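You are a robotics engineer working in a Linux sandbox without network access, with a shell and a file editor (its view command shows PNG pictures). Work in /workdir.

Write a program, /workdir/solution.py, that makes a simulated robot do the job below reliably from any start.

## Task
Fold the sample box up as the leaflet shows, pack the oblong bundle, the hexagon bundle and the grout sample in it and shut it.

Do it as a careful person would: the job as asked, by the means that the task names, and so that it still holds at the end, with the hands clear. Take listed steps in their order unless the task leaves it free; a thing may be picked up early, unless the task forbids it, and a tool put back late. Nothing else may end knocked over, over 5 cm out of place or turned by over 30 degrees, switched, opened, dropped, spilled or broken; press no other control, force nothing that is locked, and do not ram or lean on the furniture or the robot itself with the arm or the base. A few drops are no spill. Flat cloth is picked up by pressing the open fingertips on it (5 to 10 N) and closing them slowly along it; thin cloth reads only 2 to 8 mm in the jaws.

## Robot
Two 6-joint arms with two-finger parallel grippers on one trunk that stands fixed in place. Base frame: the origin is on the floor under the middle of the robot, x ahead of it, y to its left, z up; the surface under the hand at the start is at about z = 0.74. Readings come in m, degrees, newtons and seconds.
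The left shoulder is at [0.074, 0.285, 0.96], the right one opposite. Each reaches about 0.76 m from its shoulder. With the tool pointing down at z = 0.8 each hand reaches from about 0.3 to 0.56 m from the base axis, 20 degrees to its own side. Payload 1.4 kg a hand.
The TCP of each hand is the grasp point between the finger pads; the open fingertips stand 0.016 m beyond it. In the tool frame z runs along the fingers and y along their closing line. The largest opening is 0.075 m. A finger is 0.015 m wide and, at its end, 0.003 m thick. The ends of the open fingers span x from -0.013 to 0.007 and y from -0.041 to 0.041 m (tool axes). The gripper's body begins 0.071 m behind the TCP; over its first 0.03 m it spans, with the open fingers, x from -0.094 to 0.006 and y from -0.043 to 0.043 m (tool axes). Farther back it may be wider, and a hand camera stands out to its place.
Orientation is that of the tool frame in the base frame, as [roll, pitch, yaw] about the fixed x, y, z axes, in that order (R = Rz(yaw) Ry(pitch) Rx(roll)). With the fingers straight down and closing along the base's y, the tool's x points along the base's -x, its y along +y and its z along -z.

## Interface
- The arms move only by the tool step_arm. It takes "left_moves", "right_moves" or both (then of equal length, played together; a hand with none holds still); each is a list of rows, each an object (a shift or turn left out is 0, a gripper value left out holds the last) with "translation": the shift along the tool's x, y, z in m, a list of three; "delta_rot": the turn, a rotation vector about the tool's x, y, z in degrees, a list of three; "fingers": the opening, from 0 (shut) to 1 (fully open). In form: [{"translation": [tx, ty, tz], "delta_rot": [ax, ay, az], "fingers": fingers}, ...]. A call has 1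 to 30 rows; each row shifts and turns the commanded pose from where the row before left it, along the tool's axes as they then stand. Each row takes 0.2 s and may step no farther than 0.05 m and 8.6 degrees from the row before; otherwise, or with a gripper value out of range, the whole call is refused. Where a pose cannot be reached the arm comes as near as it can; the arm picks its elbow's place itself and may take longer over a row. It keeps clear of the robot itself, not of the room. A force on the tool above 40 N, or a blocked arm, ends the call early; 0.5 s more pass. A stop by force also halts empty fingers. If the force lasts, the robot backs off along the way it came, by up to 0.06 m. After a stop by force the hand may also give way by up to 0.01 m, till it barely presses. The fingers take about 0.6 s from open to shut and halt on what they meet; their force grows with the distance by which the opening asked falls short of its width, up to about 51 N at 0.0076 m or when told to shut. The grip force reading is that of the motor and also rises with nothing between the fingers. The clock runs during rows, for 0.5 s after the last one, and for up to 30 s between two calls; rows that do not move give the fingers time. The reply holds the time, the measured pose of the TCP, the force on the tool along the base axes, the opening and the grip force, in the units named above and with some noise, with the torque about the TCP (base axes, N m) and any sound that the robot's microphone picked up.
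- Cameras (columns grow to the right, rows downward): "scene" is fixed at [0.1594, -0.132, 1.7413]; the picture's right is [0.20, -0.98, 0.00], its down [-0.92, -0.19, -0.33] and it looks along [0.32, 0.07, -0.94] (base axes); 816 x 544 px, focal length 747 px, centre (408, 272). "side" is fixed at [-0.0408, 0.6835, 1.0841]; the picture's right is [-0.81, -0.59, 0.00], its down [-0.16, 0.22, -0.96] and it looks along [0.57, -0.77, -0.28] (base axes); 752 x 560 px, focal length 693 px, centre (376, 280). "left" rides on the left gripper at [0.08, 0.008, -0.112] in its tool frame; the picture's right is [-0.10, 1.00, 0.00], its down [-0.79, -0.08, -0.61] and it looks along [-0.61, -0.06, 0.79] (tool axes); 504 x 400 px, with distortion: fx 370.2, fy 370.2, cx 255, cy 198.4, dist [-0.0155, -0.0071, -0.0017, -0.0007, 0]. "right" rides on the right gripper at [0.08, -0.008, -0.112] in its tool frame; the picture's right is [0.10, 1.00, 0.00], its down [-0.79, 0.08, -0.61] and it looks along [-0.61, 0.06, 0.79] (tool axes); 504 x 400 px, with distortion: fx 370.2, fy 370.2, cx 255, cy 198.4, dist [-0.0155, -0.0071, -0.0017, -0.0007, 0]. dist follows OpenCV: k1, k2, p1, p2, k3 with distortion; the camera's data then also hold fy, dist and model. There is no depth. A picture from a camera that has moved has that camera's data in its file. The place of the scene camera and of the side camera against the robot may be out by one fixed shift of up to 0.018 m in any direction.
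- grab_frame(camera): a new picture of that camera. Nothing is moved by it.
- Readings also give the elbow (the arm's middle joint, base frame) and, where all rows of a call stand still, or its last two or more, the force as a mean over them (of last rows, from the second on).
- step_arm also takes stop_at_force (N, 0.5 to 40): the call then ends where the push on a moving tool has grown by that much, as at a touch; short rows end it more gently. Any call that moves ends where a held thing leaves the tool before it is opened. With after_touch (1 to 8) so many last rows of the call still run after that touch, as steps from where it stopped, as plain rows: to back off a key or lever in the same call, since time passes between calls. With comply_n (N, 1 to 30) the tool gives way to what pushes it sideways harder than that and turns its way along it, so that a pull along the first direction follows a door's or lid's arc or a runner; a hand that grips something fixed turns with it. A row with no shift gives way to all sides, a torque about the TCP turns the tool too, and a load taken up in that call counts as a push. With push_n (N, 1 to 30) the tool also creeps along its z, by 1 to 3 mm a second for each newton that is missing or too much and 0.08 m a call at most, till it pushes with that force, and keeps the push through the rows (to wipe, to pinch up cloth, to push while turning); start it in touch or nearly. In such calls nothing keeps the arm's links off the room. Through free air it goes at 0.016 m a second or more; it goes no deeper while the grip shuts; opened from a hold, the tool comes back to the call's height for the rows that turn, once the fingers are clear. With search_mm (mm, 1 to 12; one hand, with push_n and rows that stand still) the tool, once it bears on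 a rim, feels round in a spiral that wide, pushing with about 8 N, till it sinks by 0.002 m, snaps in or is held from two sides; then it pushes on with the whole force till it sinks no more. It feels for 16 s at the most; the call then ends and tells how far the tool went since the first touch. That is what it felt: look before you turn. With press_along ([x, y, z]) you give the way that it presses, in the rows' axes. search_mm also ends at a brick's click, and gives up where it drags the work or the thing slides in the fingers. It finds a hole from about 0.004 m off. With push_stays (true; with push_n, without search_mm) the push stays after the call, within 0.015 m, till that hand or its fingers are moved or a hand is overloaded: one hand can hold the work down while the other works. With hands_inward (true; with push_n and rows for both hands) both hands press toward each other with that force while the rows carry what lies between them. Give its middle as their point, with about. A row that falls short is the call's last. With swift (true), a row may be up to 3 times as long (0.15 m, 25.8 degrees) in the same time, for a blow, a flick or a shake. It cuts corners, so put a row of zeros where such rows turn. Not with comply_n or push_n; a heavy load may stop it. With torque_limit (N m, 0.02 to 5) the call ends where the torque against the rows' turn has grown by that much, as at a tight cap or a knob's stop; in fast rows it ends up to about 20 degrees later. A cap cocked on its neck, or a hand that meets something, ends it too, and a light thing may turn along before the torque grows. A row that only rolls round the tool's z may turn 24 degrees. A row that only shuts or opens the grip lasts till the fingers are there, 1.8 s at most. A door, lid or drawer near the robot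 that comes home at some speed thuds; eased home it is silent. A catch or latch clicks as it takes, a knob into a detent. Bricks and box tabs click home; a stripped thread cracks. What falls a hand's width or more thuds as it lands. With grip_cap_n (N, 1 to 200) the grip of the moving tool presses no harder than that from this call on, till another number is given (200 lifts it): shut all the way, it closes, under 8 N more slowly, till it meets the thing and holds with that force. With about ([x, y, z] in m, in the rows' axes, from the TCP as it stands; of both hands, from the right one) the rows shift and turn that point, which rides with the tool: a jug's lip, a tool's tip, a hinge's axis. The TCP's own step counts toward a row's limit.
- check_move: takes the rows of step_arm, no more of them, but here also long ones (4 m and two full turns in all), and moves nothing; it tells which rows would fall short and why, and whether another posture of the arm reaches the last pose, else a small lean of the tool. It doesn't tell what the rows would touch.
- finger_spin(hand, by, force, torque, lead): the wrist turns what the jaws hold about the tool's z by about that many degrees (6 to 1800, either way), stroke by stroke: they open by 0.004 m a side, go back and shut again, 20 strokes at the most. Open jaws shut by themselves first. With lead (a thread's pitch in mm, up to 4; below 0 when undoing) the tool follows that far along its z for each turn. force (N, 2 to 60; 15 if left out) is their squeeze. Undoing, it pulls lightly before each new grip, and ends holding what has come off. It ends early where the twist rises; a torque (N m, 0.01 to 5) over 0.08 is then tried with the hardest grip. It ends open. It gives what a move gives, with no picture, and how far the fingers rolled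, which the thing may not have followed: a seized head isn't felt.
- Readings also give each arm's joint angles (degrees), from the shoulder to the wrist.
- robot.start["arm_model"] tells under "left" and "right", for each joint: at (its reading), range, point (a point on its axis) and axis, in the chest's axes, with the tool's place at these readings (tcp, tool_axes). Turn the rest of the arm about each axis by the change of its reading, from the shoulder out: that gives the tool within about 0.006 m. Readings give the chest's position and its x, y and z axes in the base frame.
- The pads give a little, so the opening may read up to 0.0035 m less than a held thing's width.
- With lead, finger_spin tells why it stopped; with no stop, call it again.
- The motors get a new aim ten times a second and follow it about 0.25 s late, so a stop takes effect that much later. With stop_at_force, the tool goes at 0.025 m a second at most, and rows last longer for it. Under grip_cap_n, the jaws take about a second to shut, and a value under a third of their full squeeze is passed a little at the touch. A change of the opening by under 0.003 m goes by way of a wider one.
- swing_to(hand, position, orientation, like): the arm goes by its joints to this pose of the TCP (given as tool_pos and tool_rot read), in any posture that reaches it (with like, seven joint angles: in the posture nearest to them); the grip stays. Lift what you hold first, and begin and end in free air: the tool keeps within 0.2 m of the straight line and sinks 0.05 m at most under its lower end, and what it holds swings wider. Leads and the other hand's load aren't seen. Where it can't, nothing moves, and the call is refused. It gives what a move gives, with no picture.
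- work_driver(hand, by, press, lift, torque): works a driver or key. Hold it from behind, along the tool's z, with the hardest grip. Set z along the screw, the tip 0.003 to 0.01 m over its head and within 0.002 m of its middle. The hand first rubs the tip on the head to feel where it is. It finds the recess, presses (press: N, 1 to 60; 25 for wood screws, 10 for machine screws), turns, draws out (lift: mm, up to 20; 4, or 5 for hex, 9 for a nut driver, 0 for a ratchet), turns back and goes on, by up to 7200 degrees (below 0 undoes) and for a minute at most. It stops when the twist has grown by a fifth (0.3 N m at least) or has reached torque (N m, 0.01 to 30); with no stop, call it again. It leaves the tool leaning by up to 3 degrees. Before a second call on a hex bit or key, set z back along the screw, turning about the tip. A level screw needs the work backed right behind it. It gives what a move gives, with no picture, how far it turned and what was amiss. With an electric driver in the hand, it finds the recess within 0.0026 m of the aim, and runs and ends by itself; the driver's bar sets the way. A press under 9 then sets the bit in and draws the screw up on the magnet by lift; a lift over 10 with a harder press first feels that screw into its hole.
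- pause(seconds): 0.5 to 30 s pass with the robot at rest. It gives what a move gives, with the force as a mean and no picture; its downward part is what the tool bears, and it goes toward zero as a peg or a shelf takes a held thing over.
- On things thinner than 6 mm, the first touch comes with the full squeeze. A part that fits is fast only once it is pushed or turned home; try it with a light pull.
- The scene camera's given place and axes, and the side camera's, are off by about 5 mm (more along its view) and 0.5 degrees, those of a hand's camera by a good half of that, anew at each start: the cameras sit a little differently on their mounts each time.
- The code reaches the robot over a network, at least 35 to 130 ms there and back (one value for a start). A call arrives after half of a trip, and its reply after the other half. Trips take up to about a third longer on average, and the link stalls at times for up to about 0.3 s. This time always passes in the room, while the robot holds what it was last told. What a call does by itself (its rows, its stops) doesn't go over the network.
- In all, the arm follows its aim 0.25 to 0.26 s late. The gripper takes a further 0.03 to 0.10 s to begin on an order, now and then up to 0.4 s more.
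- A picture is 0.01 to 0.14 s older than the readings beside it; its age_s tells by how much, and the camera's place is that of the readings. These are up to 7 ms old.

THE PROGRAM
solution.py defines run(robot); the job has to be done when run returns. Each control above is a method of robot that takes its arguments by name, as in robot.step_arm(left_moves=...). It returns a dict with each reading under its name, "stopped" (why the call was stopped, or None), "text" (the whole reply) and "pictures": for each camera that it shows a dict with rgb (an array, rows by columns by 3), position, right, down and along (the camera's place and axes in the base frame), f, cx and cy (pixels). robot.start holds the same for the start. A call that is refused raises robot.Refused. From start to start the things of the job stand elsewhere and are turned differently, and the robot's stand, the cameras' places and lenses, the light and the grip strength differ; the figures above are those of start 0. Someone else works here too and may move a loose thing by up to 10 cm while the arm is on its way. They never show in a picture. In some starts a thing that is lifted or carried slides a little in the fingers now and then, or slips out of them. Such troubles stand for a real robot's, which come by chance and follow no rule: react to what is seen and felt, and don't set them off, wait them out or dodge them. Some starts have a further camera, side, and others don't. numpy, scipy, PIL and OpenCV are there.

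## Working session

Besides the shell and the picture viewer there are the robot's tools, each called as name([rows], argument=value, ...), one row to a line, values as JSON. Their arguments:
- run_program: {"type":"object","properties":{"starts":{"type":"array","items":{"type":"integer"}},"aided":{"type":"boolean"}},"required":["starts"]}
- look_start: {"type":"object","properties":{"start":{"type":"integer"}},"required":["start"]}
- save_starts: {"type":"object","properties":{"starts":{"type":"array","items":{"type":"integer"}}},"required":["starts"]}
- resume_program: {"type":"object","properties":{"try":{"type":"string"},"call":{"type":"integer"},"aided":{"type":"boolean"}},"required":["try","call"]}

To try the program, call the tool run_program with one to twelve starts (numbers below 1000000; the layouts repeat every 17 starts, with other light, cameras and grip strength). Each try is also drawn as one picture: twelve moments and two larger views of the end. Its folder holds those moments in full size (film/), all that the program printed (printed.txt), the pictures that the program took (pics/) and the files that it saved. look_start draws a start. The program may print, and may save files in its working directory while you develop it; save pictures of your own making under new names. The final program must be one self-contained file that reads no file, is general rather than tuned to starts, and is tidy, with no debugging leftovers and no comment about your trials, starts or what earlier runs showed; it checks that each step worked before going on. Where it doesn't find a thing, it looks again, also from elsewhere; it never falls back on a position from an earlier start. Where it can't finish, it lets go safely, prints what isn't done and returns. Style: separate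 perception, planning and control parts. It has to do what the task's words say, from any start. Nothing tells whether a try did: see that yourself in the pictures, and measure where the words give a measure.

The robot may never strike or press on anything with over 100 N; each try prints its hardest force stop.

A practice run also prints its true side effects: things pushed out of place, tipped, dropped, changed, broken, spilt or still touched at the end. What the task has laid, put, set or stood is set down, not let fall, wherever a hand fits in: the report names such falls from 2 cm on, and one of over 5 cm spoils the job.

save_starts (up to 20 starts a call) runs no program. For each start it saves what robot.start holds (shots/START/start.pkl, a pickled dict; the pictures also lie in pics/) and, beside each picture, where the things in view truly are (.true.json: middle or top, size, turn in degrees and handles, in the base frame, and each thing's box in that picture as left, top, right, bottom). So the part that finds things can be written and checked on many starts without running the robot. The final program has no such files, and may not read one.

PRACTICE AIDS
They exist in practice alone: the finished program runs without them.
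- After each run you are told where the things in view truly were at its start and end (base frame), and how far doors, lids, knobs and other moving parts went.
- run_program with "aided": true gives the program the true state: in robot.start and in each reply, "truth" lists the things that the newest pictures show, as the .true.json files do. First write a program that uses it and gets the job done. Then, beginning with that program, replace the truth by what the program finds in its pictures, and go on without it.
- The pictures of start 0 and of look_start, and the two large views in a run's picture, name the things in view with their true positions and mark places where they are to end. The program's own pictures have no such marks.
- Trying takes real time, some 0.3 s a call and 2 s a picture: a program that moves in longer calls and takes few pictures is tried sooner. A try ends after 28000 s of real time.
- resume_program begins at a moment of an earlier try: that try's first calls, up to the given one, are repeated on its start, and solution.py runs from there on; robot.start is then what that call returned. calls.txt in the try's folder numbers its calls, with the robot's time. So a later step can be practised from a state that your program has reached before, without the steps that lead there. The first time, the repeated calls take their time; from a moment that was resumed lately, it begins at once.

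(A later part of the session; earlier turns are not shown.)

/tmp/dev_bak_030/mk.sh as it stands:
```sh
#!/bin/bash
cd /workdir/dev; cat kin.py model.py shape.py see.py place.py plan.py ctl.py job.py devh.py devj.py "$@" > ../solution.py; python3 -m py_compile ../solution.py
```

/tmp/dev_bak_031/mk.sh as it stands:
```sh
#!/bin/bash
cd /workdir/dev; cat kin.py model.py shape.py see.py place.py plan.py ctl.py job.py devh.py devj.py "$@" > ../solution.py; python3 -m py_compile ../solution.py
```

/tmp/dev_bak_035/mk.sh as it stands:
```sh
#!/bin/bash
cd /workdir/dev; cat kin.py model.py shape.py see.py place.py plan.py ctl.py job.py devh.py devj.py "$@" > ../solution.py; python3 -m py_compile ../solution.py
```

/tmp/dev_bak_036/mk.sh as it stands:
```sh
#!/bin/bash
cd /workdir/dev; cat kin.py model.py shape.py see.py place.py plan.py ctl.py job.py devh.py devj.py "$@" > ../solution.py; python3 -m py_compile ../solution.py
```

```bash
cd /workdir; ls; ls bak bak/* 2>/dev/null | head -60; ls dev; ls runs | tail -30; df -h /workdir; nproc
```

```text
__pycache__
bak
dev
pics
runs
shots
solution.py
start0
bak:
046
047
050
054

bak/046:
ctl.py
devh.py
devj.py
job.py
kin.py
model.py
place.py
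plan.py
see.py
shape.py
track.py

bak/047:
ctl.py
devh.py
devj.py
job.py
kin.py
model.py
place.py
plan.py
see.py
shape.py
solution.py
track.py

bak/050:

bak/054:
an1.py
an2.py
an3.py
an4.py
an5.py
an6.py
an7.py
an8.py
build.py
calls.py
ctl.py
devh.py
devj.py
draw.py
e1.py
e10.py
e11.py
e12.py
e13.py
e14.py
e15.py
e16.py
e17.py
e18.py
e19.py
e2.py
e20.py
e3.py
e4.py
e5.py
e6.py
e7.py
e8.py
e9.py
ed.py
exp_base.py
fake.py
fake2.py
fing.py
fit0.py
fk.sh
job.py
kin.py
ld.sh
lerr.py
lg.sh
ls.sh
map1.py
mk.sh
model.py
mont.py
off.py
place.py
plan.py
plot.py
replay.py
rsum.py
see.py
shape.py
sim.py
sites.pkl
t1.py
t2.py
t3.py
t4.py
t5.py
t6.py
t7.py
t8.py
t9.py
tips.py
track.py
util.py
wload.py
051_start122
051_start129
051_start137
051_start19
052_start120
052_start122
052_start137
052_start32
053_start120
053_start129
053_start137
053_start19
054_start145
054_start146
054_start147
054_start148
054_start149
054_start150
054_start151
054_start152
054_start153
054_start154
054_start155
054_start156
055_start138
055_start140
055_start145
055_start152
055_start154
055_start155
Filesystem      Size  Used Avail Use% Mounted on
/dev/vda        252G   12G   70G  15% /
2
```

```bash
cd /workdir; cat dev/job.py
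```

```text
# ----------------------------------------------------------------------------- the job

HARDLY_BENT, GRAZING = 45, np.sin(np.radians(30))
# Round by round (N): the load on the front wall's ridge, what it is eased to in between, and the fingers' squeeze.
LATCHING = ((19, 19, 200), (24, 24, 200), (24, 24, 7.5), (24, 3, 200), (24, 24, 200), (27, 27, 14), (21, 3, 200), (24, 24, 200))


class Trouble(Exception):
    """A piece of work went wrong; the hands are to back off before anything else is tried."""


class Surprise(Trouble):
    """Before anything was touched, things turned out to be other than planned."""


class Failure(Exception):
    """The job can't be finished."""


def other(hand):
    return HANDS[hand == "left"]


class Job:
    def __init__(self, robot):
        self.rig = Rig(robot)
        self.belief, self.random = self.rig.belief, np.random.default_rng(1)
        self.eye = np.array(robot.start["pictures"]["scene"]["position"])
        self.things, self.packed, self.loads, self.gripping = {}, {}, {}, set()
        self.table, self.leaflet, self.whim, self.amiss = None, None, 0, 0.0

    def scene(self):
        box = self.belief.box()
        things = {**self.things, **{name: box @ frame for name, frame in self.packed.items()}}
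        scene = Scene(self.belief.arms, self.eye, self.table, self.leaflet, things, box, self.belief.angles(), self.whim,
                      self.rig.bumps)
        return scene.but(loads=dict(self.loads))

    def asking(self):
        """The scene for a plan that is to be carried out: the robot is asked whether its arms may come so near each other."""

        def allows(worker, holder):
            ways = {worker.hand: [*worker.commands[:1]] * (len(holder.commands) - 1) + [*worker.commands],
                    holder.hand: [*holder.commands] + [*holder.commands[-1:]] * (len(worker.commands) - 1)}
            return not self.rig.objects_to({hand: self.belief.box() @ np.array(way) for hand, way in ways.items()}, 10)

        return self.scene().but(allows=allows)

    def bent(self, crease, least):
        return lambda: self.belief.angle(crease) > least

    def ensure(self, what, done, act, creases=(), tries=7):
        """Do a piece of work on these creases until it is seen to be done, going another way after each try that failed."""
        self.rig.bumps = 0
        for self.whim in range(tries):
            try:
                if done():
                    return
                act()
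            except Surprise as surprise:
                print("%s: %s" % (what, surprise))
                self.review()
            except Trouble as trouble:
                print("%s: %s" % (what, trouble))
                self.get_clear()
                self.belief.loosen("box", [8, 8, 2])
                for crease in {*self.belief.springy(), *creases}:
                    self.belief.loosen(crease, 20 if crease in creases else 3)
                self.inspect()
        if not done():
            raise Failure(what)

    def get_clear(self):
        """Put down what is carried, let go of what is held, and take the hands up."""
        for hand in list(self.loads):
            self.set_down(hand)
        for hand in list(self.gripping):
            self.back_off(hand)
        for apart in (0, 0.03, 0.05, 0.05):
            stop = self.back_off(*HANDS, apart=apart)
            if self.rig.unsure and not stop:
                self.rig.regain(self.rig.unsure)
            if not stop and not self.rig.unsure:
                break

    def set_down(self, hand):
        """Lower what a hand carries straight down till it stands, and let it go."""
        tool, load = self.rig.tool(hand), self.loads.pop(hand)
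        balls = carried(tool[None], load)[0]
        down = raised(tool, TABLE - (balls[:, 2] - balls[:, 3]).min())
        self.rig.move(0.04, {"stop_at_force": 12}, **{hand: Step(down, -3 * Z)})
        self.back_off(hand)

    # -- looking

    def survey(self):
        """Find the cameras' true places, the blank, the table and the leaflet; with the hands aside, if need be."""
        pictures = self.rig.robot.start["pictures"]
        for aside in (None, (0.27, 0.3, 1.05), (0.25, 0.42, 1.0)):
            if aside:
                self.rig.move(**{h: pose(aim(-Z, -X), aside * np.array([1, np.sign(BASES[h][1]), 1])) for h in HANDS})
            views = [self.view(camera, None if aside else pictures[camera]) for camera in ("scene", *HANDS)]
            if not aside:
                for view in views[1:]:
                    fit_fingers(self.belief, view, OPEN)
            share, box = find_blank(self.belief, views[0])
            self.belief.reset("box", stand_of(box) * [1000, 1000, 1], [15, 15, 2])
            borne = [fit_box(self.belief, view)[0] for view in views]
            self.report("survey %.2f %s" % (share, borne), 0, None, None)
            if share > 0.4 and borne[0] > 60:
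                self.table, self.leaflet = find_site(self.belief, views)
                if self.leaflet is not None:
                    return
        raise Failure("finding the blank and the leaflet")

    def view(self, camera, picture=None):
        view, box = self.rig.view(camera, picture), self.belief.box()
        arms = [balls[0] for name, hand in self.rig.hands.items() for tool in [self.rig.tool(name)[None]]
                for balls in (hand_balls(tool, hand.width), arm_balls(hand.arm.inverse(tool)[2]))]
        things = [carried((box @ frame)[None], thing_balls(name))[0] for name, frame in self.packed.items()]
        things += [carried(self.rig.tool(hand)[None], load)[0] for hand, load in self.loads.items()]
        things += [carried(frame[None], thing_balls(name))[0] for name, frame in self.things.items() if is_inside(box, frame)]
        view.leave_out(self.belief.camera(view), np.vstack([*arms, TRUNK_EDGE]), np.vstack([np.zeros((0, 4)), *things]) + [0, 0, 0, 0.005])
        return view

    def look(self, *hands):
        """Bring the belief about the box up to date from these hands' cameras and the scene camera."""
        self.amiss = follow_box(self.belief, [self.view(camera) for camera in (*hands, "scene")])

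    def review(self):
        if self.amiss > 1 or self.belief.unsure(5):
            self.inspect()

    def inspect(self):
        """Look at the box from afar with both hands' cameras, and from other sides while some of it stays unclear."""
        tried = []
        for _ in range(3):
            middles = np.array([corners.mean(0) for corners in self.belief.shape()])
            unsure = middles[EDGES.family(self.belief.unsure(5))]
            target = apply(self.belief.box(), np.vstack([middles[:1], unsure if len(unsure) else middles]).mean(0))
            scene, goals, avoid = self.scene(), {}, None
            for hand in HANDS[::1 if target[1] > 0 else -1]:
                watch = plan_watch(scene, hand, self.belief.mount(hand), target, self.rig.tool(hand), avoid, tried)
                if watch is not None:
                    goals[hand], avoid = watch, scene.balls(hand, watch[None], OPEN)[0]
            tried += goals.values()
            try:
                self.travel(dict.fromkeys(goals, OPEN), **goals)
            except Trouble as trouble:
                print("looking at the box: %s" % trouble)
                self.get_clear()
            self.look(*HANDS)
            if self.amiss <= 1 and not self.belief.unsure(5):
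                return
        for crease in self.belief.unsure(5):
            self.belief.reset(crease, self.belief.angle(crease), 4.9)

    def sight(self, view, frame):
        return unit(frame[:3, 3] - self.belief.camera(view)[:3, 3])

    def spot(self, view, name, around=None, reach=0.45):
        """Find a thing in a view, near a place or anywhere, also on top of another. Tells whether it was seen."""
        around = np.array([0.5, -0.1, TABLE + ITEMS[name][2] / 2]) if around is None else around
        score, frame = find_thing(self.belief, view, name, around, reach)
        self.trace_thing(view, name, score, frame)
        expected = reach < 0.1 and np.linalg.norm(frame[:2, 3] - around[:2]) < 0.015
        if score < (0.3 if expected else PLAINLY_SEEN[name]) or self.scene().on_table(frame[:3, 3]) < -0.01:
            return False
        if reach > 0.1 and self.sight(view, frame)[2] > -GRAZING:
            return False
        height = self.scene().resting_height(name, frame[:3, 3])
        if not expected and abs(height - frame[2, 3]) > 0.01:
            score, frame = find_thing(self.belief, view, name, np.array([*frame[:2, 3], height]), 0.03)
            if score < 0.7:
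                return False
        if name in self.things:
            turned = rotvec(frame[:3, :3] @ self.things[name][:3, :3].T)[2]
            frame[:3, :3] = turn(Z, 0 if name == "grout sample" else wrap(2 * turned) / 2) @ self.things[name][:3, :3]
        self.things[name] = frame
        return True

    def search(self, *names):
        """Look for things from above and, if need be, with a hand's camera from one place after another."""
        for target in (None, (0.45, -0.25), (0.3, -0.1), (0.58, -0.15), (0.4, -0.42), (0.55, 0.05), (0.3, 0.15), (0.6, -0.4), (0.4, 0.4)):
            missing = [name for name in names if name not in self.things and name not in self.packed]
            if not missing:
                return
            hand = "right" if target is None or target[1] < 0.1 else "left"
            if target is not None:
                balls = self.scene().balls(other(hand), self.rig.tool(other(hand))[None], OPEN)[0]
                watch = plan_watch(self.scene(), hand, self.belief.mount(hand), np.array([*target, TABLE]), self.rig.tool(hand), balls)
                if watch is None:
                    continue
                self.travel({hand: OPEN}, **{hand: watch})
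            for camera in (hand, "scene", other(hand)):
                view = missing and self.rig.view(camera)
                missing = [name for name in missing if not self.spot(view, name)]
        if missing:
            raise Trouble("the " + missing[0] + " is not to be seen")

    # -- moving

    def step(self, tool, force=NONE, width=None, at=(0, 0, TIP)):
        """A step given in the box frame."""
        box = self.belief.box()
        return Step(box @ tool, box[:3, :3] @ force, at, None if width is None else width / OPEN)

    def move(self, speed, options=None, **ways):
        stop = self.rig.move(speed, options, **ways)
        if stop:
            raise Trouble("a move was stopped: " + stop)

    def travel(self, widths, **goals):
        """Take the hands through free air to these poses in the base frame, with these openings."""
        for hand in set(goals) - set(self.loads):
            scene = self.scene()
            if min(scene.room(hand, scene.balls(hand, self.rig.tool(hand)[None], self.rig.hands[hand].width))) < 0.004:
                if self.back_off(hand, least=0.035):
                    raise Trouble("the hand is not free")
        now = {h: self.rig.tool(h) for h in HANDS}
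        opened = {h: max(widths.get(h, 0), self.rig.hands[h].width) for h in HANDS}
        ways = next((ways for ways in plan_travel(self.scene(), now, goals, opened, self.random) if not self.rig.objects_to(ways)), None)
        if ways is None:
            raise Trouble("no free way")
        self.move(0.22, **{h: [Step(T, fingers=widths[h] / OPEN if h in widths else None) for T in way]
                           for h, way in ways.items()})
        if max(np.linalg.norm(self.rig.miss(hand)) for hand in ways) > 0.03:
            self.rig.regain(HANDS)
            raise Trouble("a hand is not where it was sent")
        for hand in goals:
            self.rig.learn_friction(hand)

    def go_alone(self, option, width, target):
        """One hand goes to where its work begins; the other gets out of the way and watches."""
        idle, box = other(option.hand), self.belief.box()
        watch = plan_watch(self.scene(), idle, self.belief.mount(idle), apply(box, target), self.rig.tool(idle), option.sweeps)
        if watch is None:
            raise Trouble("no place for the idle hand")
        self.travel({option.hand: width, idle: OPEN}, **{option.hand: box @ option.keys[0], idle: watch})
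        self.confirm(idle, option.hand)

    def confirm(self, *hands):
        """Look again before touching the box: the plan holds only if it still stands about as it did."""
        stand, shape = stand_of(self.belief.box()), np.vstack(self.belief.shape())
        self.look(*hands)
        if self.amiss > 4:
            raise Surprise("the box does not look as it should")
        if np.linalg.norm((stand_of(self.belief.box()) - stand) * [1, 1, 0.002]) > 0.025:
            raise Surprise("the box is not where it was")
        if np.linalg.norm(np.vstack(self.belief.shape()) - shape, axis=1).max() > 0.016:
            raise Surprise("the box is not bent as it seemed")

    def expect(self, angles, spread):
        for crease, angle in angles.items():
            self.belief.reset(crease, angle, spread)

    def back_off(self, *hands, least=0.025, apart=0.0):
        """Ease off and rise, straight up or so far away from the other hand."""
        ways, tools = {}, {hand: self.rig.tool(hand) for hand in HANDS}
        up = max(least, *(TABLE + HOVER - apply(tools[hand], [0, 0, TIP])[2] for hand in hands))
        for hand in hands:
            away = unit((apply(tools[hand], -0.1 * Z) - apply(tools[other(hand)], -0.1 * Z)) * [1, 1, 0] + 0.2 * BASES[hand] * Y)
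            eased = Step(tools[hand], fingers=min(self.rig.hands[hand].width / OPEN + 0.3, 1) if hand in self.gripping else None)
            ways[hand] = [eased] * 3 + [Step(shifted(tools[hand], up * Z * (tools[hand][2, 3] < 1.05) + apart * away))]
        self.gripping -= set(hands)
        return self.rig.move(0.12, {"grip_cap_n": 200}, **ways)

    # -- folding

    def lift(self, crease):
        """Stand across the crease, nip the flat panel's cut edge and roll it up, so that a finger fits under it."""
        fold, (cost, option, rolled) = FOLDS[crease], plan_lift(self.scene(), crease)
        self.report("lift %s %d" % (crease, rolled), cost, option, None)
        if option is None:
            raise Trouble("no way to lift the " + crease)
        hand, level = option.hand, turn(np.cross(fold.outward, Z), 3) @ option.keys[1][:3, :3]
        inner = np.array([0, -np.sign(level[:, 1] @ fold.outward) * OPEN / 2, TIP])

        def stand(roll, width, press=0.0, up=0.0, asked=None, spread=0.0):
            tool = straddling(level, fold.outward, option.made_of + up * Z, roll, width)
            return self.step(tool, -press * Z, asked, inner * [1, width / OPEN * (1 - 2 * spread), 1])

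        def nip(press):
            self.move(0.03, **{hand: [stand(-3, OPEN, up=-0.003), stand(-3, OPEN, press, spread=0.2)]})
            self.gripping.add(hand)
            self.move(0.03, {"grip_cap_n": 0.6 * rolled}, **{hand: [stand(-3, 0.069, press, asked=0.048, spread=0.2)] * 6})
< truncated lines 289-586 >
...52:
            raise Trouble("the lid does not stay up")

    def will_tuck(self):
        """The flap has to be bent well, and the lid hardly: the wings of a curled lid would catch on the back ears."""
        angle = self.belief.angle
        return angle("flap") >= 48 and (angle("lid") <= CURLED_LID or angle("back") > WINGS_INSIDE)

    def shut(self):
        self.review()
        self.stand_lid()
        if not self.will_tuck():
            self.bend_flap()
            self.stand_lid()
        if not self.will_tuck():
            raise Trouble("the lid and its flap do not stay as they were bent")
        self.tuck()

    def is_shut(self):
        """The lid is seen to lie level, and from above the samples' green and blue are not to be seen any more."""
        if self.belief.angle("back") + self.belief.angle("lid") < 166 or self.amiss >= 2:
            return False
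        view, middle = self.rig.view("scene"), apply(self.belief.box(), 0.014 * Z)
        if any(find_thing(self.belief, view, name, middle, 0.35)[0] > 0.4 for name in ("oblong bundle", "grout sample")):
            self.expect(RAISED, 30)
            self.belief.loosen("box", [40, 40, 15])
            return False
        return True

    def arrange(self, work, cost_of, good):
        """Slide the box to where this piece of work can be done, unless it can be done where it stands."""
        for _ in range(2):
            stand = plan_stand(self.scene(), work, cost_of, good - 0.3 * min(self.whim, 3))
            if stand is None:
                return
            goal = standing(stand)[0]
            for _ in range(3):
                if self.slide(goal) == 1:
                    break
            good += 1.5

    def slide(self, far_goal):
        """Take the box by a standing wall and slide it toward this pose; tells what share of the way one grip served for."""
        for share in (1, 0.6, 0.35):
            goal = blend(self.belief.box(), far_goal, share)
            cost, option = plan_slide(self.scene(), goal)
            if option is not None:
                break
        else:
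            raise Trouble("no way to slide the box")
        self.report("slide %s %s" % (stand_of(goal) * [100, 100, 1], share), cost, option, None)
        hand, pinched = option.hand, standing_walls(self.belief.angles())
        self.go_alone(option, JAWS if pinched else OPEN, option.keys[1][:3, 3])
        if pinched:
            self.shut_on(option)
            self.tow(hand, goal)
            self.open_off(hand)
        else:
            self.press_on(option, DRAG_PRESS)
            self.tow(hand, goal, DRAG_PRESS)
            self.back_off(hand, least=0.06)
            self.belief.loosen("box", [15, 15, 6])
        self.belief.loosen("box", [5, 5, 2])
        self.look(hand, other(hand))
        self.review()
        return share

    def tow(self, hand, goal, press=0.0):
        """Take the box along to this pose with the hand that holds it or presses on it."""
        box = self.belief.box()
        held = inv(box) @ self.rig.hands[hand].last.tool
        force = press * (0.55 * unit((goal @ held - box @ held)[:3, 3] + 1e-9) - Z)
        self.move(0.06 if press else 0.08, **{hand: [Step(blend(box, goal, share) @ held, force) for share in np.linspace(0, 1, 9)]})
        self.check("towed")
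        self.belief.get("box")[:] += [*(1000 * (goal - box)[:2, 3]), rotvec(goal[:3, :3] @ box[:3, :3].T)[2]]

    def press_on(self, option, press):
        hand, down = option.hand, option.keys[1]
        self.move(0.12, **{hand: self.step(raised(down, 0.012))})
        self.move(0.04, **{hand: [self.step(raised(down, -0.003)), self.step(down, -press * Z)]})

    def shut_on(self, option):
        """Come down over a standing panel with the jaws ajar and shut them on it."""
        hand, (above, around, held) = option.hand, option.keys[:3]
        self.move(0.08, **{hand: [self.step(above), self.step(around)]})
        self.rig.settle(hand, within=0.002)
        self.gripping.add(hand)
        self.move(0.05, {"grip_cap_n": 30}, **{hand: [self.step(around, width=self.rig.hands[hand].width)] + [self.step(held, width=0.0)] * 4})
        self.check("pinched")
        if self.rig.hands[hand].width < 0.001:
            raise Trouble("the card is not between the fingers")

    def open_off(self, hand, back=0.04):
        last = self.rig.hands[hand].last
        opened = Step(last.tool, fingers=0.022 / OPEN)
        self.move(0.1, {"grip_cap_n": 200}, **{hand: [Step(last.tool), opened, opened, opened, Step(last.tool @ pose(p=-back * Z))]})
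        self.gripping.discard(hand)

    def roll_front(self):
        """Press the inner wall over the ears, and nip it down against the front wall till its tabs click."""
        self.arrange("roll", lambda scene: plan_roll(scene)[0], 1.0)
        cost, worker, holder = plan_roll(self.asking())
        self.report("roll", cost, worker, holder)
        if worker is None:
            raise Trouble("no way to reach the front wall")
        level, place = worker.made_of
        stations = roll_stations(level[None], np.array([place]), self.belief.angles())
        self.take_hold(worker, holder, stations[0][1])
        steps = [self.step(tools[0], force, width, (0, np.sign(level[1, 1]) * width / 2, TIP))
                 for tools, width, force, _ in stations]
        clicks = self.rig.clicks
        if len(steps) > 1:
            self.come_beside(worker, holder, steps[0], -0.014 * Y)
            self.drive(worker, holder, steps[:-2], X, 0.009, 20)
        else:
            self.stroke(0.06, worker, holder, steps)
        self.check("tucked")
        self.expect(UNLATCHED, 12)
        self.gripping.add(worker.hand)
        self.stroke(0.06, worker, holder, [Step(steps[-1].tool, -3 * Z, fingers=0.0105 / OPEN)] * 3)
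        self.check("closed")
        self.latch(worker, holder, clicks + 2)
        self.expect(LATCHED if self.rig.clicks > clicks else {}, 3)
        self.stroke(0.08, worker, holder, [Step(self.rig.hands[worker.hand].last.tool, fingers=0.03 / OPEN)] * 3)
        self.gripping.discard(worker.hand)
        self.let_go(worker, holder)
        self.inspect()

    def latch(self, worker, holder, clicks):
        """Bear on the rolled wall's ridge, and squeeze and ease it by turns so that its tabs pass their slots, till they click.
        The tabs may skip the slots, so later rounds squeeze more gently or take the load off for a moment."""
        (level, place), hand = worker.made_of, self.rig.hands[worker.hand]
        ridge, ajar = bearing(level[None], np.array([place]))[0], 0.0105

        def bear(loads, width):
            if self.rig.clicks < clicks:
                self.stroke(0.04, worker, holder, [self.step(ridge, -load * Z, width, RAIL) for load in loads], lax=True)
                self.check("borne" if width else "squeezed")

        self.stroke(0.06, worker, holder, [self.step(raised(ridge, 0.008), -2 * Z, at=RAIL)])
        for press, least, squeeze in LATCHING:
            bear([press] * 3, ajar)
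            if least < press:
                bear([*np.linspace(press, least, 6), *np.linspace(least, press, 6), press], ajar)
            if self.rig.clicks >= clicks:
                break
            self.rig.move(0.04, {"grip_cap_n": squeeze}, **{worker.hand: hand.last})
            bear([press] * (3 if squeeze > 50 else 7), 0)
            if squeeze > 50 and hand.width > 0.009:
                bear([4] * 3, 0)

    # -- the loose things

    def carry(self, name, plan):
        """Pick a thing up and set it down as planned."""
        cost, pick, put = plan
        self.report("carry " + name, cost, None, None)
        if pick is None:
            del self.things[name]
            raise Trouble("no way to carry it")
        hand, size = pick.hand, ITEMS[name][1]
        pick.sweeps = np.vstack([pick.balls, put.balls])
        self.go_alone(pick, OPEN, NONE)
        tool = self.aim_at(name, hand) @ pick.made_of
        self.move(0.12, **{hand: [drawn_back(tool), blend(drawn_back(tool), tool, 0.6)]})
        self.move(0.05, **{hand: tool})
        self.rig.settle(hand, within=0.002)
        self.gripping.add(hand)
        self.move(0.1, {"grip_cap_n": 200}, **{hand: [Step(tool, fingers=0.0)] * 5})
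        self.check("taken")
        self.feel_thing(hand, size)
        self.loads[hand] = carried(inv(pick.made_of)[None], thing_balls(name))[0]
        self.move(0.1, **{hand: drawn_back(tool)})
        self.feel_thing(hand, size)
        self.travel({}, **{hand: self.belief.box() @ put.keys[0]})
        self.feel_thing(hand, size)
        self.look(hand, other(hand))
        self.move(0.1, **{hand: self.step(put.keys[0])})
        self.rig.settle(hand, within=0.002)
        self.move(0.06, **{hand: self.step(raised(put.keys[2], 0.012))})
        self.rig.settle(hand, within=0.002)
        down = self.step(put.keys[2], -3 * Z)
        self.move(0.03, **{hand: [self.step(raised(put.keys[2], -0.002)), down]})
        self.check("put")
        ajar = Step(down.tool, fingers=(size + 0.01) / OPEN)
        self.move(0.08, **{hand: [ajar] * 4 + [self.step(raised(put.keys[2], HOVER))]})
        self.gripping.discard(hand)
        del self.loads[hand]
        self.things[name] = self.belief.box() @ put.made_of
        return hand

    def aim_at(self, name, hand):
        """A thing's pose for the hand that is about to take it. A grazing view tells its height better than its distance."""
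        planned, view = self.things[name], self.rig.view(hand)
        seen = self.spot(view, name, planned[:3, 3], 0.06)
        frame = self.things.pop(name)
        change = inv(planned) @ frame
        if not seen or np.linalg.norm(change[:3, 3] * [1, 1, 3]) > 0.035 or abs(rotvec(change[:3, :3])[2]) > 15:
            raise Surprise("it is not where it was")
        sight = self.sight(view, frame)
        beyond = np.clip(sight @ (frame - planned)[:3, 3], -0.02, 0.01)
        return shifted(frame, -beyond * sight * (sight[2] > -GRAZING))

    def feel_thing(self, hand, size):
        if abs(self.rig.hands[hand].width - size + 0.001) > 0.0045:
            raise Trouble("it is not between the fingers")

    def in_the_way(self, parked):
        """The things that lie on others or, if there are none, those that lie where the box is to be folded."""
        stacked = [name for name, frame in self.things.items() if frame[2, 3] > TABLE + ITEMS[name][2] / 2 + 0.012]
        return stacked or [name for name, frame in self.things.items()
                           if name not in parked and np.linalg.norm(frame[:2, 3] - WORK_MIDDLE) < 0.35]

    def clear_room(self):
        """Move the things aside that are in the way."""
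        parked = set()

        def park():
            self.search(*ITEMS)
            plans = {name: plan_parking(self.scene(), name) for name in self.in_the_way(parked)}
            name = min(plans, key=lambda name: plans[name][0], default=None)
            if name is None or plans[name][1] is None:
                parked.update(ITEMS)
            else:
                self.carry(name, plans[name])
                parked.add(name)

        self.ensure("moving the samples aside", lambda: len(parked) == len(ITEMS), park, tries=10)

    def pack(self, name):
        self.search(name)
        plan = plan_packing(self.scene(), name)
        if plan[0] > 2.5:
            self.arrange("pack", lambda scene: plan_parking(scene, name, 0.3)[0], 9)
            self.carry(name, plan_parking(self.scene(), name, 0.3))
            self.arrange("pack", lambda scene: plan_packing(scene, name)[0], 1.5)
            plan = plan_packing(self.scene(), name)
        hand = self.carry(name, plan)
        put = self.things.pop(name)
        if not any(self.spot(self.rig.view(camera), name, put[:3, 3], 0.05) for camera in (hand, "scene", other(hand))):
            self.inspect()
            self.search(name)
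        if is_inside(self.belief.box(), self.things[name]):
            self.packed[name] = inv(self.belief.box()) @ self.things.pop(name)

    # -- the whole job, in the leaflet's order

    def fold_sides(self):
        for side in sorted(SIDES, key=lambda side: folding_cost(self.scene(), side, 162)):
            self.ensure("the %s side" % side, self.bent(side, 81.5), lambda: self.fold(side, 162, 10, 18), FOLDS[side].family, 9)

    def turn_ears(self):
        """Turn the four ears in, and see to them once more, for one may be knocked while the next is turned."""
        self.ensure("the front wall's edge", lambda: not is_flat(self.belief.angles(), "front"), lambda: self.raise_edge("front"), ["inner"])
        for ear in 2 * [side + end for end in (" front ear", " back ear") for side in SIDES]:
            self.ensure("the " + ear, self.bent(ear, 76), lambda: self.turn_ear(ear), [ear])

    def fold_front(self):
        """Roll the front wall over its ears; with its tabs in their slots it holds the ears and the sides square."""
        self.ensure("the front wall", self.bent("front", 24), lambda: self.fold("front", 72, 0), CHAIN)
        self.ensure("the inner wall", lambda: self.rig.clicks and self.belief.angle("front") > STAYS_UP, self.roll_front, CHAIN)
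        square = {**LATCHED, "near": 90, "far": 90, "near front ear": 88, "far front ear": 88}
        self.expect(square, 1)
        self.belief.locked.update(square)

    def fold_lid(self):
        angle = self.belief.angle
        for wing in ("far wing", "near wing"):
            self.ensure("the " + wing, self.bent(wing, 88), lambda: self.fold(wing, 162, 8, 14), [wing])
        self.ensure("the flap", self.bent("flap", 52), lambda: self.fold("flap", 114 + 4 * min(self.whim, 4), 5, 16), ["flap"])
        self.ensure("lifting the lid", lambda: angle("back") + 0.7 * angle("lid") > 11, self.lift_lid, LID_CHAIN)
        self.ensure("the back wall", self.bent("back", 28), self.fold_back, LID_CHAIN)

    def pack_all(self):
        for name in ITEMS:
            self.ensure("packing the " + name, lambda: name in self.packed, lambda: self.pack(name), tries=6)

    def shut_lid(self):
        self.ensure("shutting the lid", self.is_shut, self.shut, LID_CHAIN, 8)

    def stages(self):
        return {"finding the blank": self.survey, "making room": self.clear_room, "folding the sides": self.fold_sides,
                "turning the ears": self.turn_ears, "folding the front wall": self.fold_front,
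                "folding the lid": self.fold_lid, "packing": self.pack_all, "shutting the box": self.shut_lid}


def run(robot):
    """Fold the sample box up, pack the three samples in it and shut it."""
    job = Job(robot)
    undone = job.stages()
    try:
        for name, stage in job.stages().items():
            stage()
            del undone[name]
    except (Failure, robot.Refused) as failure:
        job.get_clear()
        print("Gave up on %s. Not done: %s." % (failure, ", ".join(undone)))
    else:
        print("The box is folded, packed and shut.")
```

```bash
cd /workdir; ls -lat dev | head -30; ls -la solution.py; wc -l solution.py dev/{kin,model,shape,see,track,place,plan,ctl,job,devh,devj}.py; tail -50 solution.py; cat dev/mk.sh; ls runs/055_start152 runs/054_start152 runs/050* | head -30
```

```text
total 456
drwxr-xr-x 2 agent agent  4096 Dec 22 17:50 .
drwxr-xr-x 9 agent agent  4096 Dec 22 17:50 ..
-rw-r--r-- 1 agent agent 46479 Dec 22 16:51 job.py
-rw-r--r-- 1 agent agent  3118 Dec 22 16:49 fake.py
-rw-r--r-- 1 agent agent  7071 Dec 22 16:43 kin.py
-rw-r--r-- 1 agent agent 11784 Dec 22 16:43 ctl.py
-rw-r--r-- 1 agent agent 51389 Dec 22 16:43 plan.py
-rw-r--r-- 1 agent agent  2064 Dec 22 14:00 shape.py
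-rw-r--r-- 1 agent agent  7216 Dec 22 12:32 place.py
-rw-r--r-- 1 agent agent  8595 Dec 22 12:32 track.py
-rw-r--r-- 1 agent agent  4367 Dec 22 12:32 build.py
-rw-r--r-- 1 agent agent  2506 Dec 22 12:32 devj.py
-rw-r--r-- 1 agent agent 22706 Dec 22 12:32 see.py
-rw-r--r-- 1 agent agent  4359 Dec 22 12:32 model.py
-rw-r--r-- 1 agent agent   309 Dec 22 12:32 ed.py
-rw-r--r-- 1 agent agent   672 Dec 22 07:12 wload.py
-rw-r--r-- 1 agent agent  3447 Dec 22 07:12 devh.py
-rw-r--r-- 1 agent agent  1628 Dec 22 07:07 off.py
-rw-r--r-- 1 agent agent   693 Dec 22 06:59 t9.py
-rwxr-xr-x 1 agent agent   367 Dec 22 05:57 fk.sh
-rw-r--r-- 1 agent agent  2792 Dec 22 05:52 fake2.py
-rw-r--r-- 1 agent agent  6412 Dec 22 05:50 sites.pkl
-rw-r--r-- 1 agent agent  1395 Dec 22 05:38 plot.py
-rw-r--r-- 1 agent agent   747 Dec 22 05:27 lerr.py
-rw-r--r-- 1 agent agent   756 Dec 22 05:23 tips.py
-rwxr-xr-x 1 agent agent   177 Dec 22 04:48 ld.sh
-rwxr-xr-x 1 agent agent   148 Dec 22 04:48 ls.sh
-rwxr-xr-x 1 agent agent   541 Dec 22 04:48 lg.sh
-rw-r--r-- 1 agent agent   863 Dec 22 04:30 rsum.py
-rw-r--r-- 1 agent agent 168086 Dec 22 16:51 solution.py
  3095 solution.py
   166 dev/kin.py
    96 dev/model.py
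    43 dev/shape.py
   416 dev/see.py
   154 dev/track.py
   132 dev/place.py
   879 dev/plan.py
   220 dev/ctl.py
   884 dev/job.py
    49 dev/devh.py
    40 dev/devj.py
  6174 total
class Dev(Base):
    def __init__(s,robot):
        spy=Spy(robot);Base.__init__(s,spy);s.spy=spy;s.seen=[];s.T={}
    def view(s,*a):
        v=Base.view(s,*a);s.seen.append(v);s.T.update(s.spy.fresh);return v
    def look(s,*c):
        s.seen,s.T,before=[],{},(s.belief.mean.copy(),s.belief.cov.copy());Base.look(s,*c);record(s.rig,s.seen,before,s.T)
    def trace_thing(s,v,n,q,F):
        t=s.spy.fresh.get(n);print('  SPOT',v.name,n[0],'%.2f'%q,(1000*F[:2,3]).round(),t and ((1000*(F[:2,3]-t['centre'][:2])).round(),round(wrap(2*(rotvec(F[:3,:3])[2]-t['yaw']))/2)))
    quiet=('down','nipped','held','outside')
    def check(s,tag):
        if tag in s.quiet: return
        T={}
        if s.spy.start.get('truth') and tag in('tucked','closed','squeezed','pressed','over'):
            for h in HANDS: s.rig.view(h);T.update(s.spy.fresh)
        print('  CHECK',s.spy.n,tag,' '.join(f"{short(k)}={t['now']:.0f}" for k,t in sorted(T.items()) if k in CREASES and abs(t['now']-s.belief.angle(k))>2),s.rig.clicks,*(f'{h[0]}: w={1000*s.rig.hands[h].width:.1f} miss={(1000*s.belief.box()[:3,:3].T@s.rig.miss(h)).round()}' for h in HANDS if s.rig.hands[h].last and s.rig.tool(h)[2,3]<TABLE+.1))
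    watch=()
    def trace(s,goal,end,lag,step,h):
        if not s.watch: return
        R=s.belief.box()[:3,:3].T;n=s.spy.n;T={}
        for c in (h,other(h)):
            if all(k in T for k in s.watch): break
            s.rig.view(c);T.update(s.spy.fresh)
        I=lambda v:' '.join('%.0f'%x for x in v)
        print(f'   {n} {goal*1000:.0f}/{end*1000:.0f} at',I(1000*apply(inv(s.belief.box())@s.rig.tool(h),step.at)),'FF',R@step.force,'miss',I(1000*R@s.rig.miss(h,step.at)),'w%.0f'%(1000*s.rig.hands[h].width),'|',I(T.get(k,{}).get('now',np.nan) for k in s.watch))
    def tuck(s):
        s.watch=('flap','lid','back') if s.spy.start.get('truth') else ()
        try: Base.tuck(s)
        finally: s.watch=()
    def report(s,c,cost,w,h): print('PLAN',s.spy.n,c,'%.2f'%cost,say(w),'|',say(h))
    def ensure(s,what,*a,**k):
        try: Base.ensure(s,what,*a,**k)
        finally: print('DONE',what,s.spy.n,'t=%d'%s.spy.r['time_s'],'cpu=%d'%time.process_time())
Job=Dev

Dev0=Job
class Spoil(Dev0):
    spoilt=False
    def tuck(s):
        global tuck_stations
        x=s.x0;real=tuck_stations
        if not s.spoilt and abs(x-468)>12:
            print('TEST spoiling');s.spoilt=True
            def tuck_stations(*a):
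                pull,over,tuck,press=real(*a);return pull,[],[],press[-3:]
        try: Dev0.tuck(s)
        finally: tuck_stations=real
    def survey(s):
        Dev0.survey(s);s.x0=s.belief.get('box')[0]
Job=Spoil
#!/bin/bash
cd /workdir/dev; cat kin.py model.py shape.py see.py track.py place.py plan.py ctl.py job.py devh.py devj.py "$@" > ../solution.py; python3 -m py_compile ../solution.py
runs/050_start128:

runs/050_start129:

runs/050_start130:

runs/050_start131:

runs/050_start132:

runs/050_start133:

runs/050_start134:

runs/050_start135:

runs/050_start136:

runs/050_start137:

runs/050_start138:

runs/050_start140:

runs/054_start152:

runs/055_start152:
```

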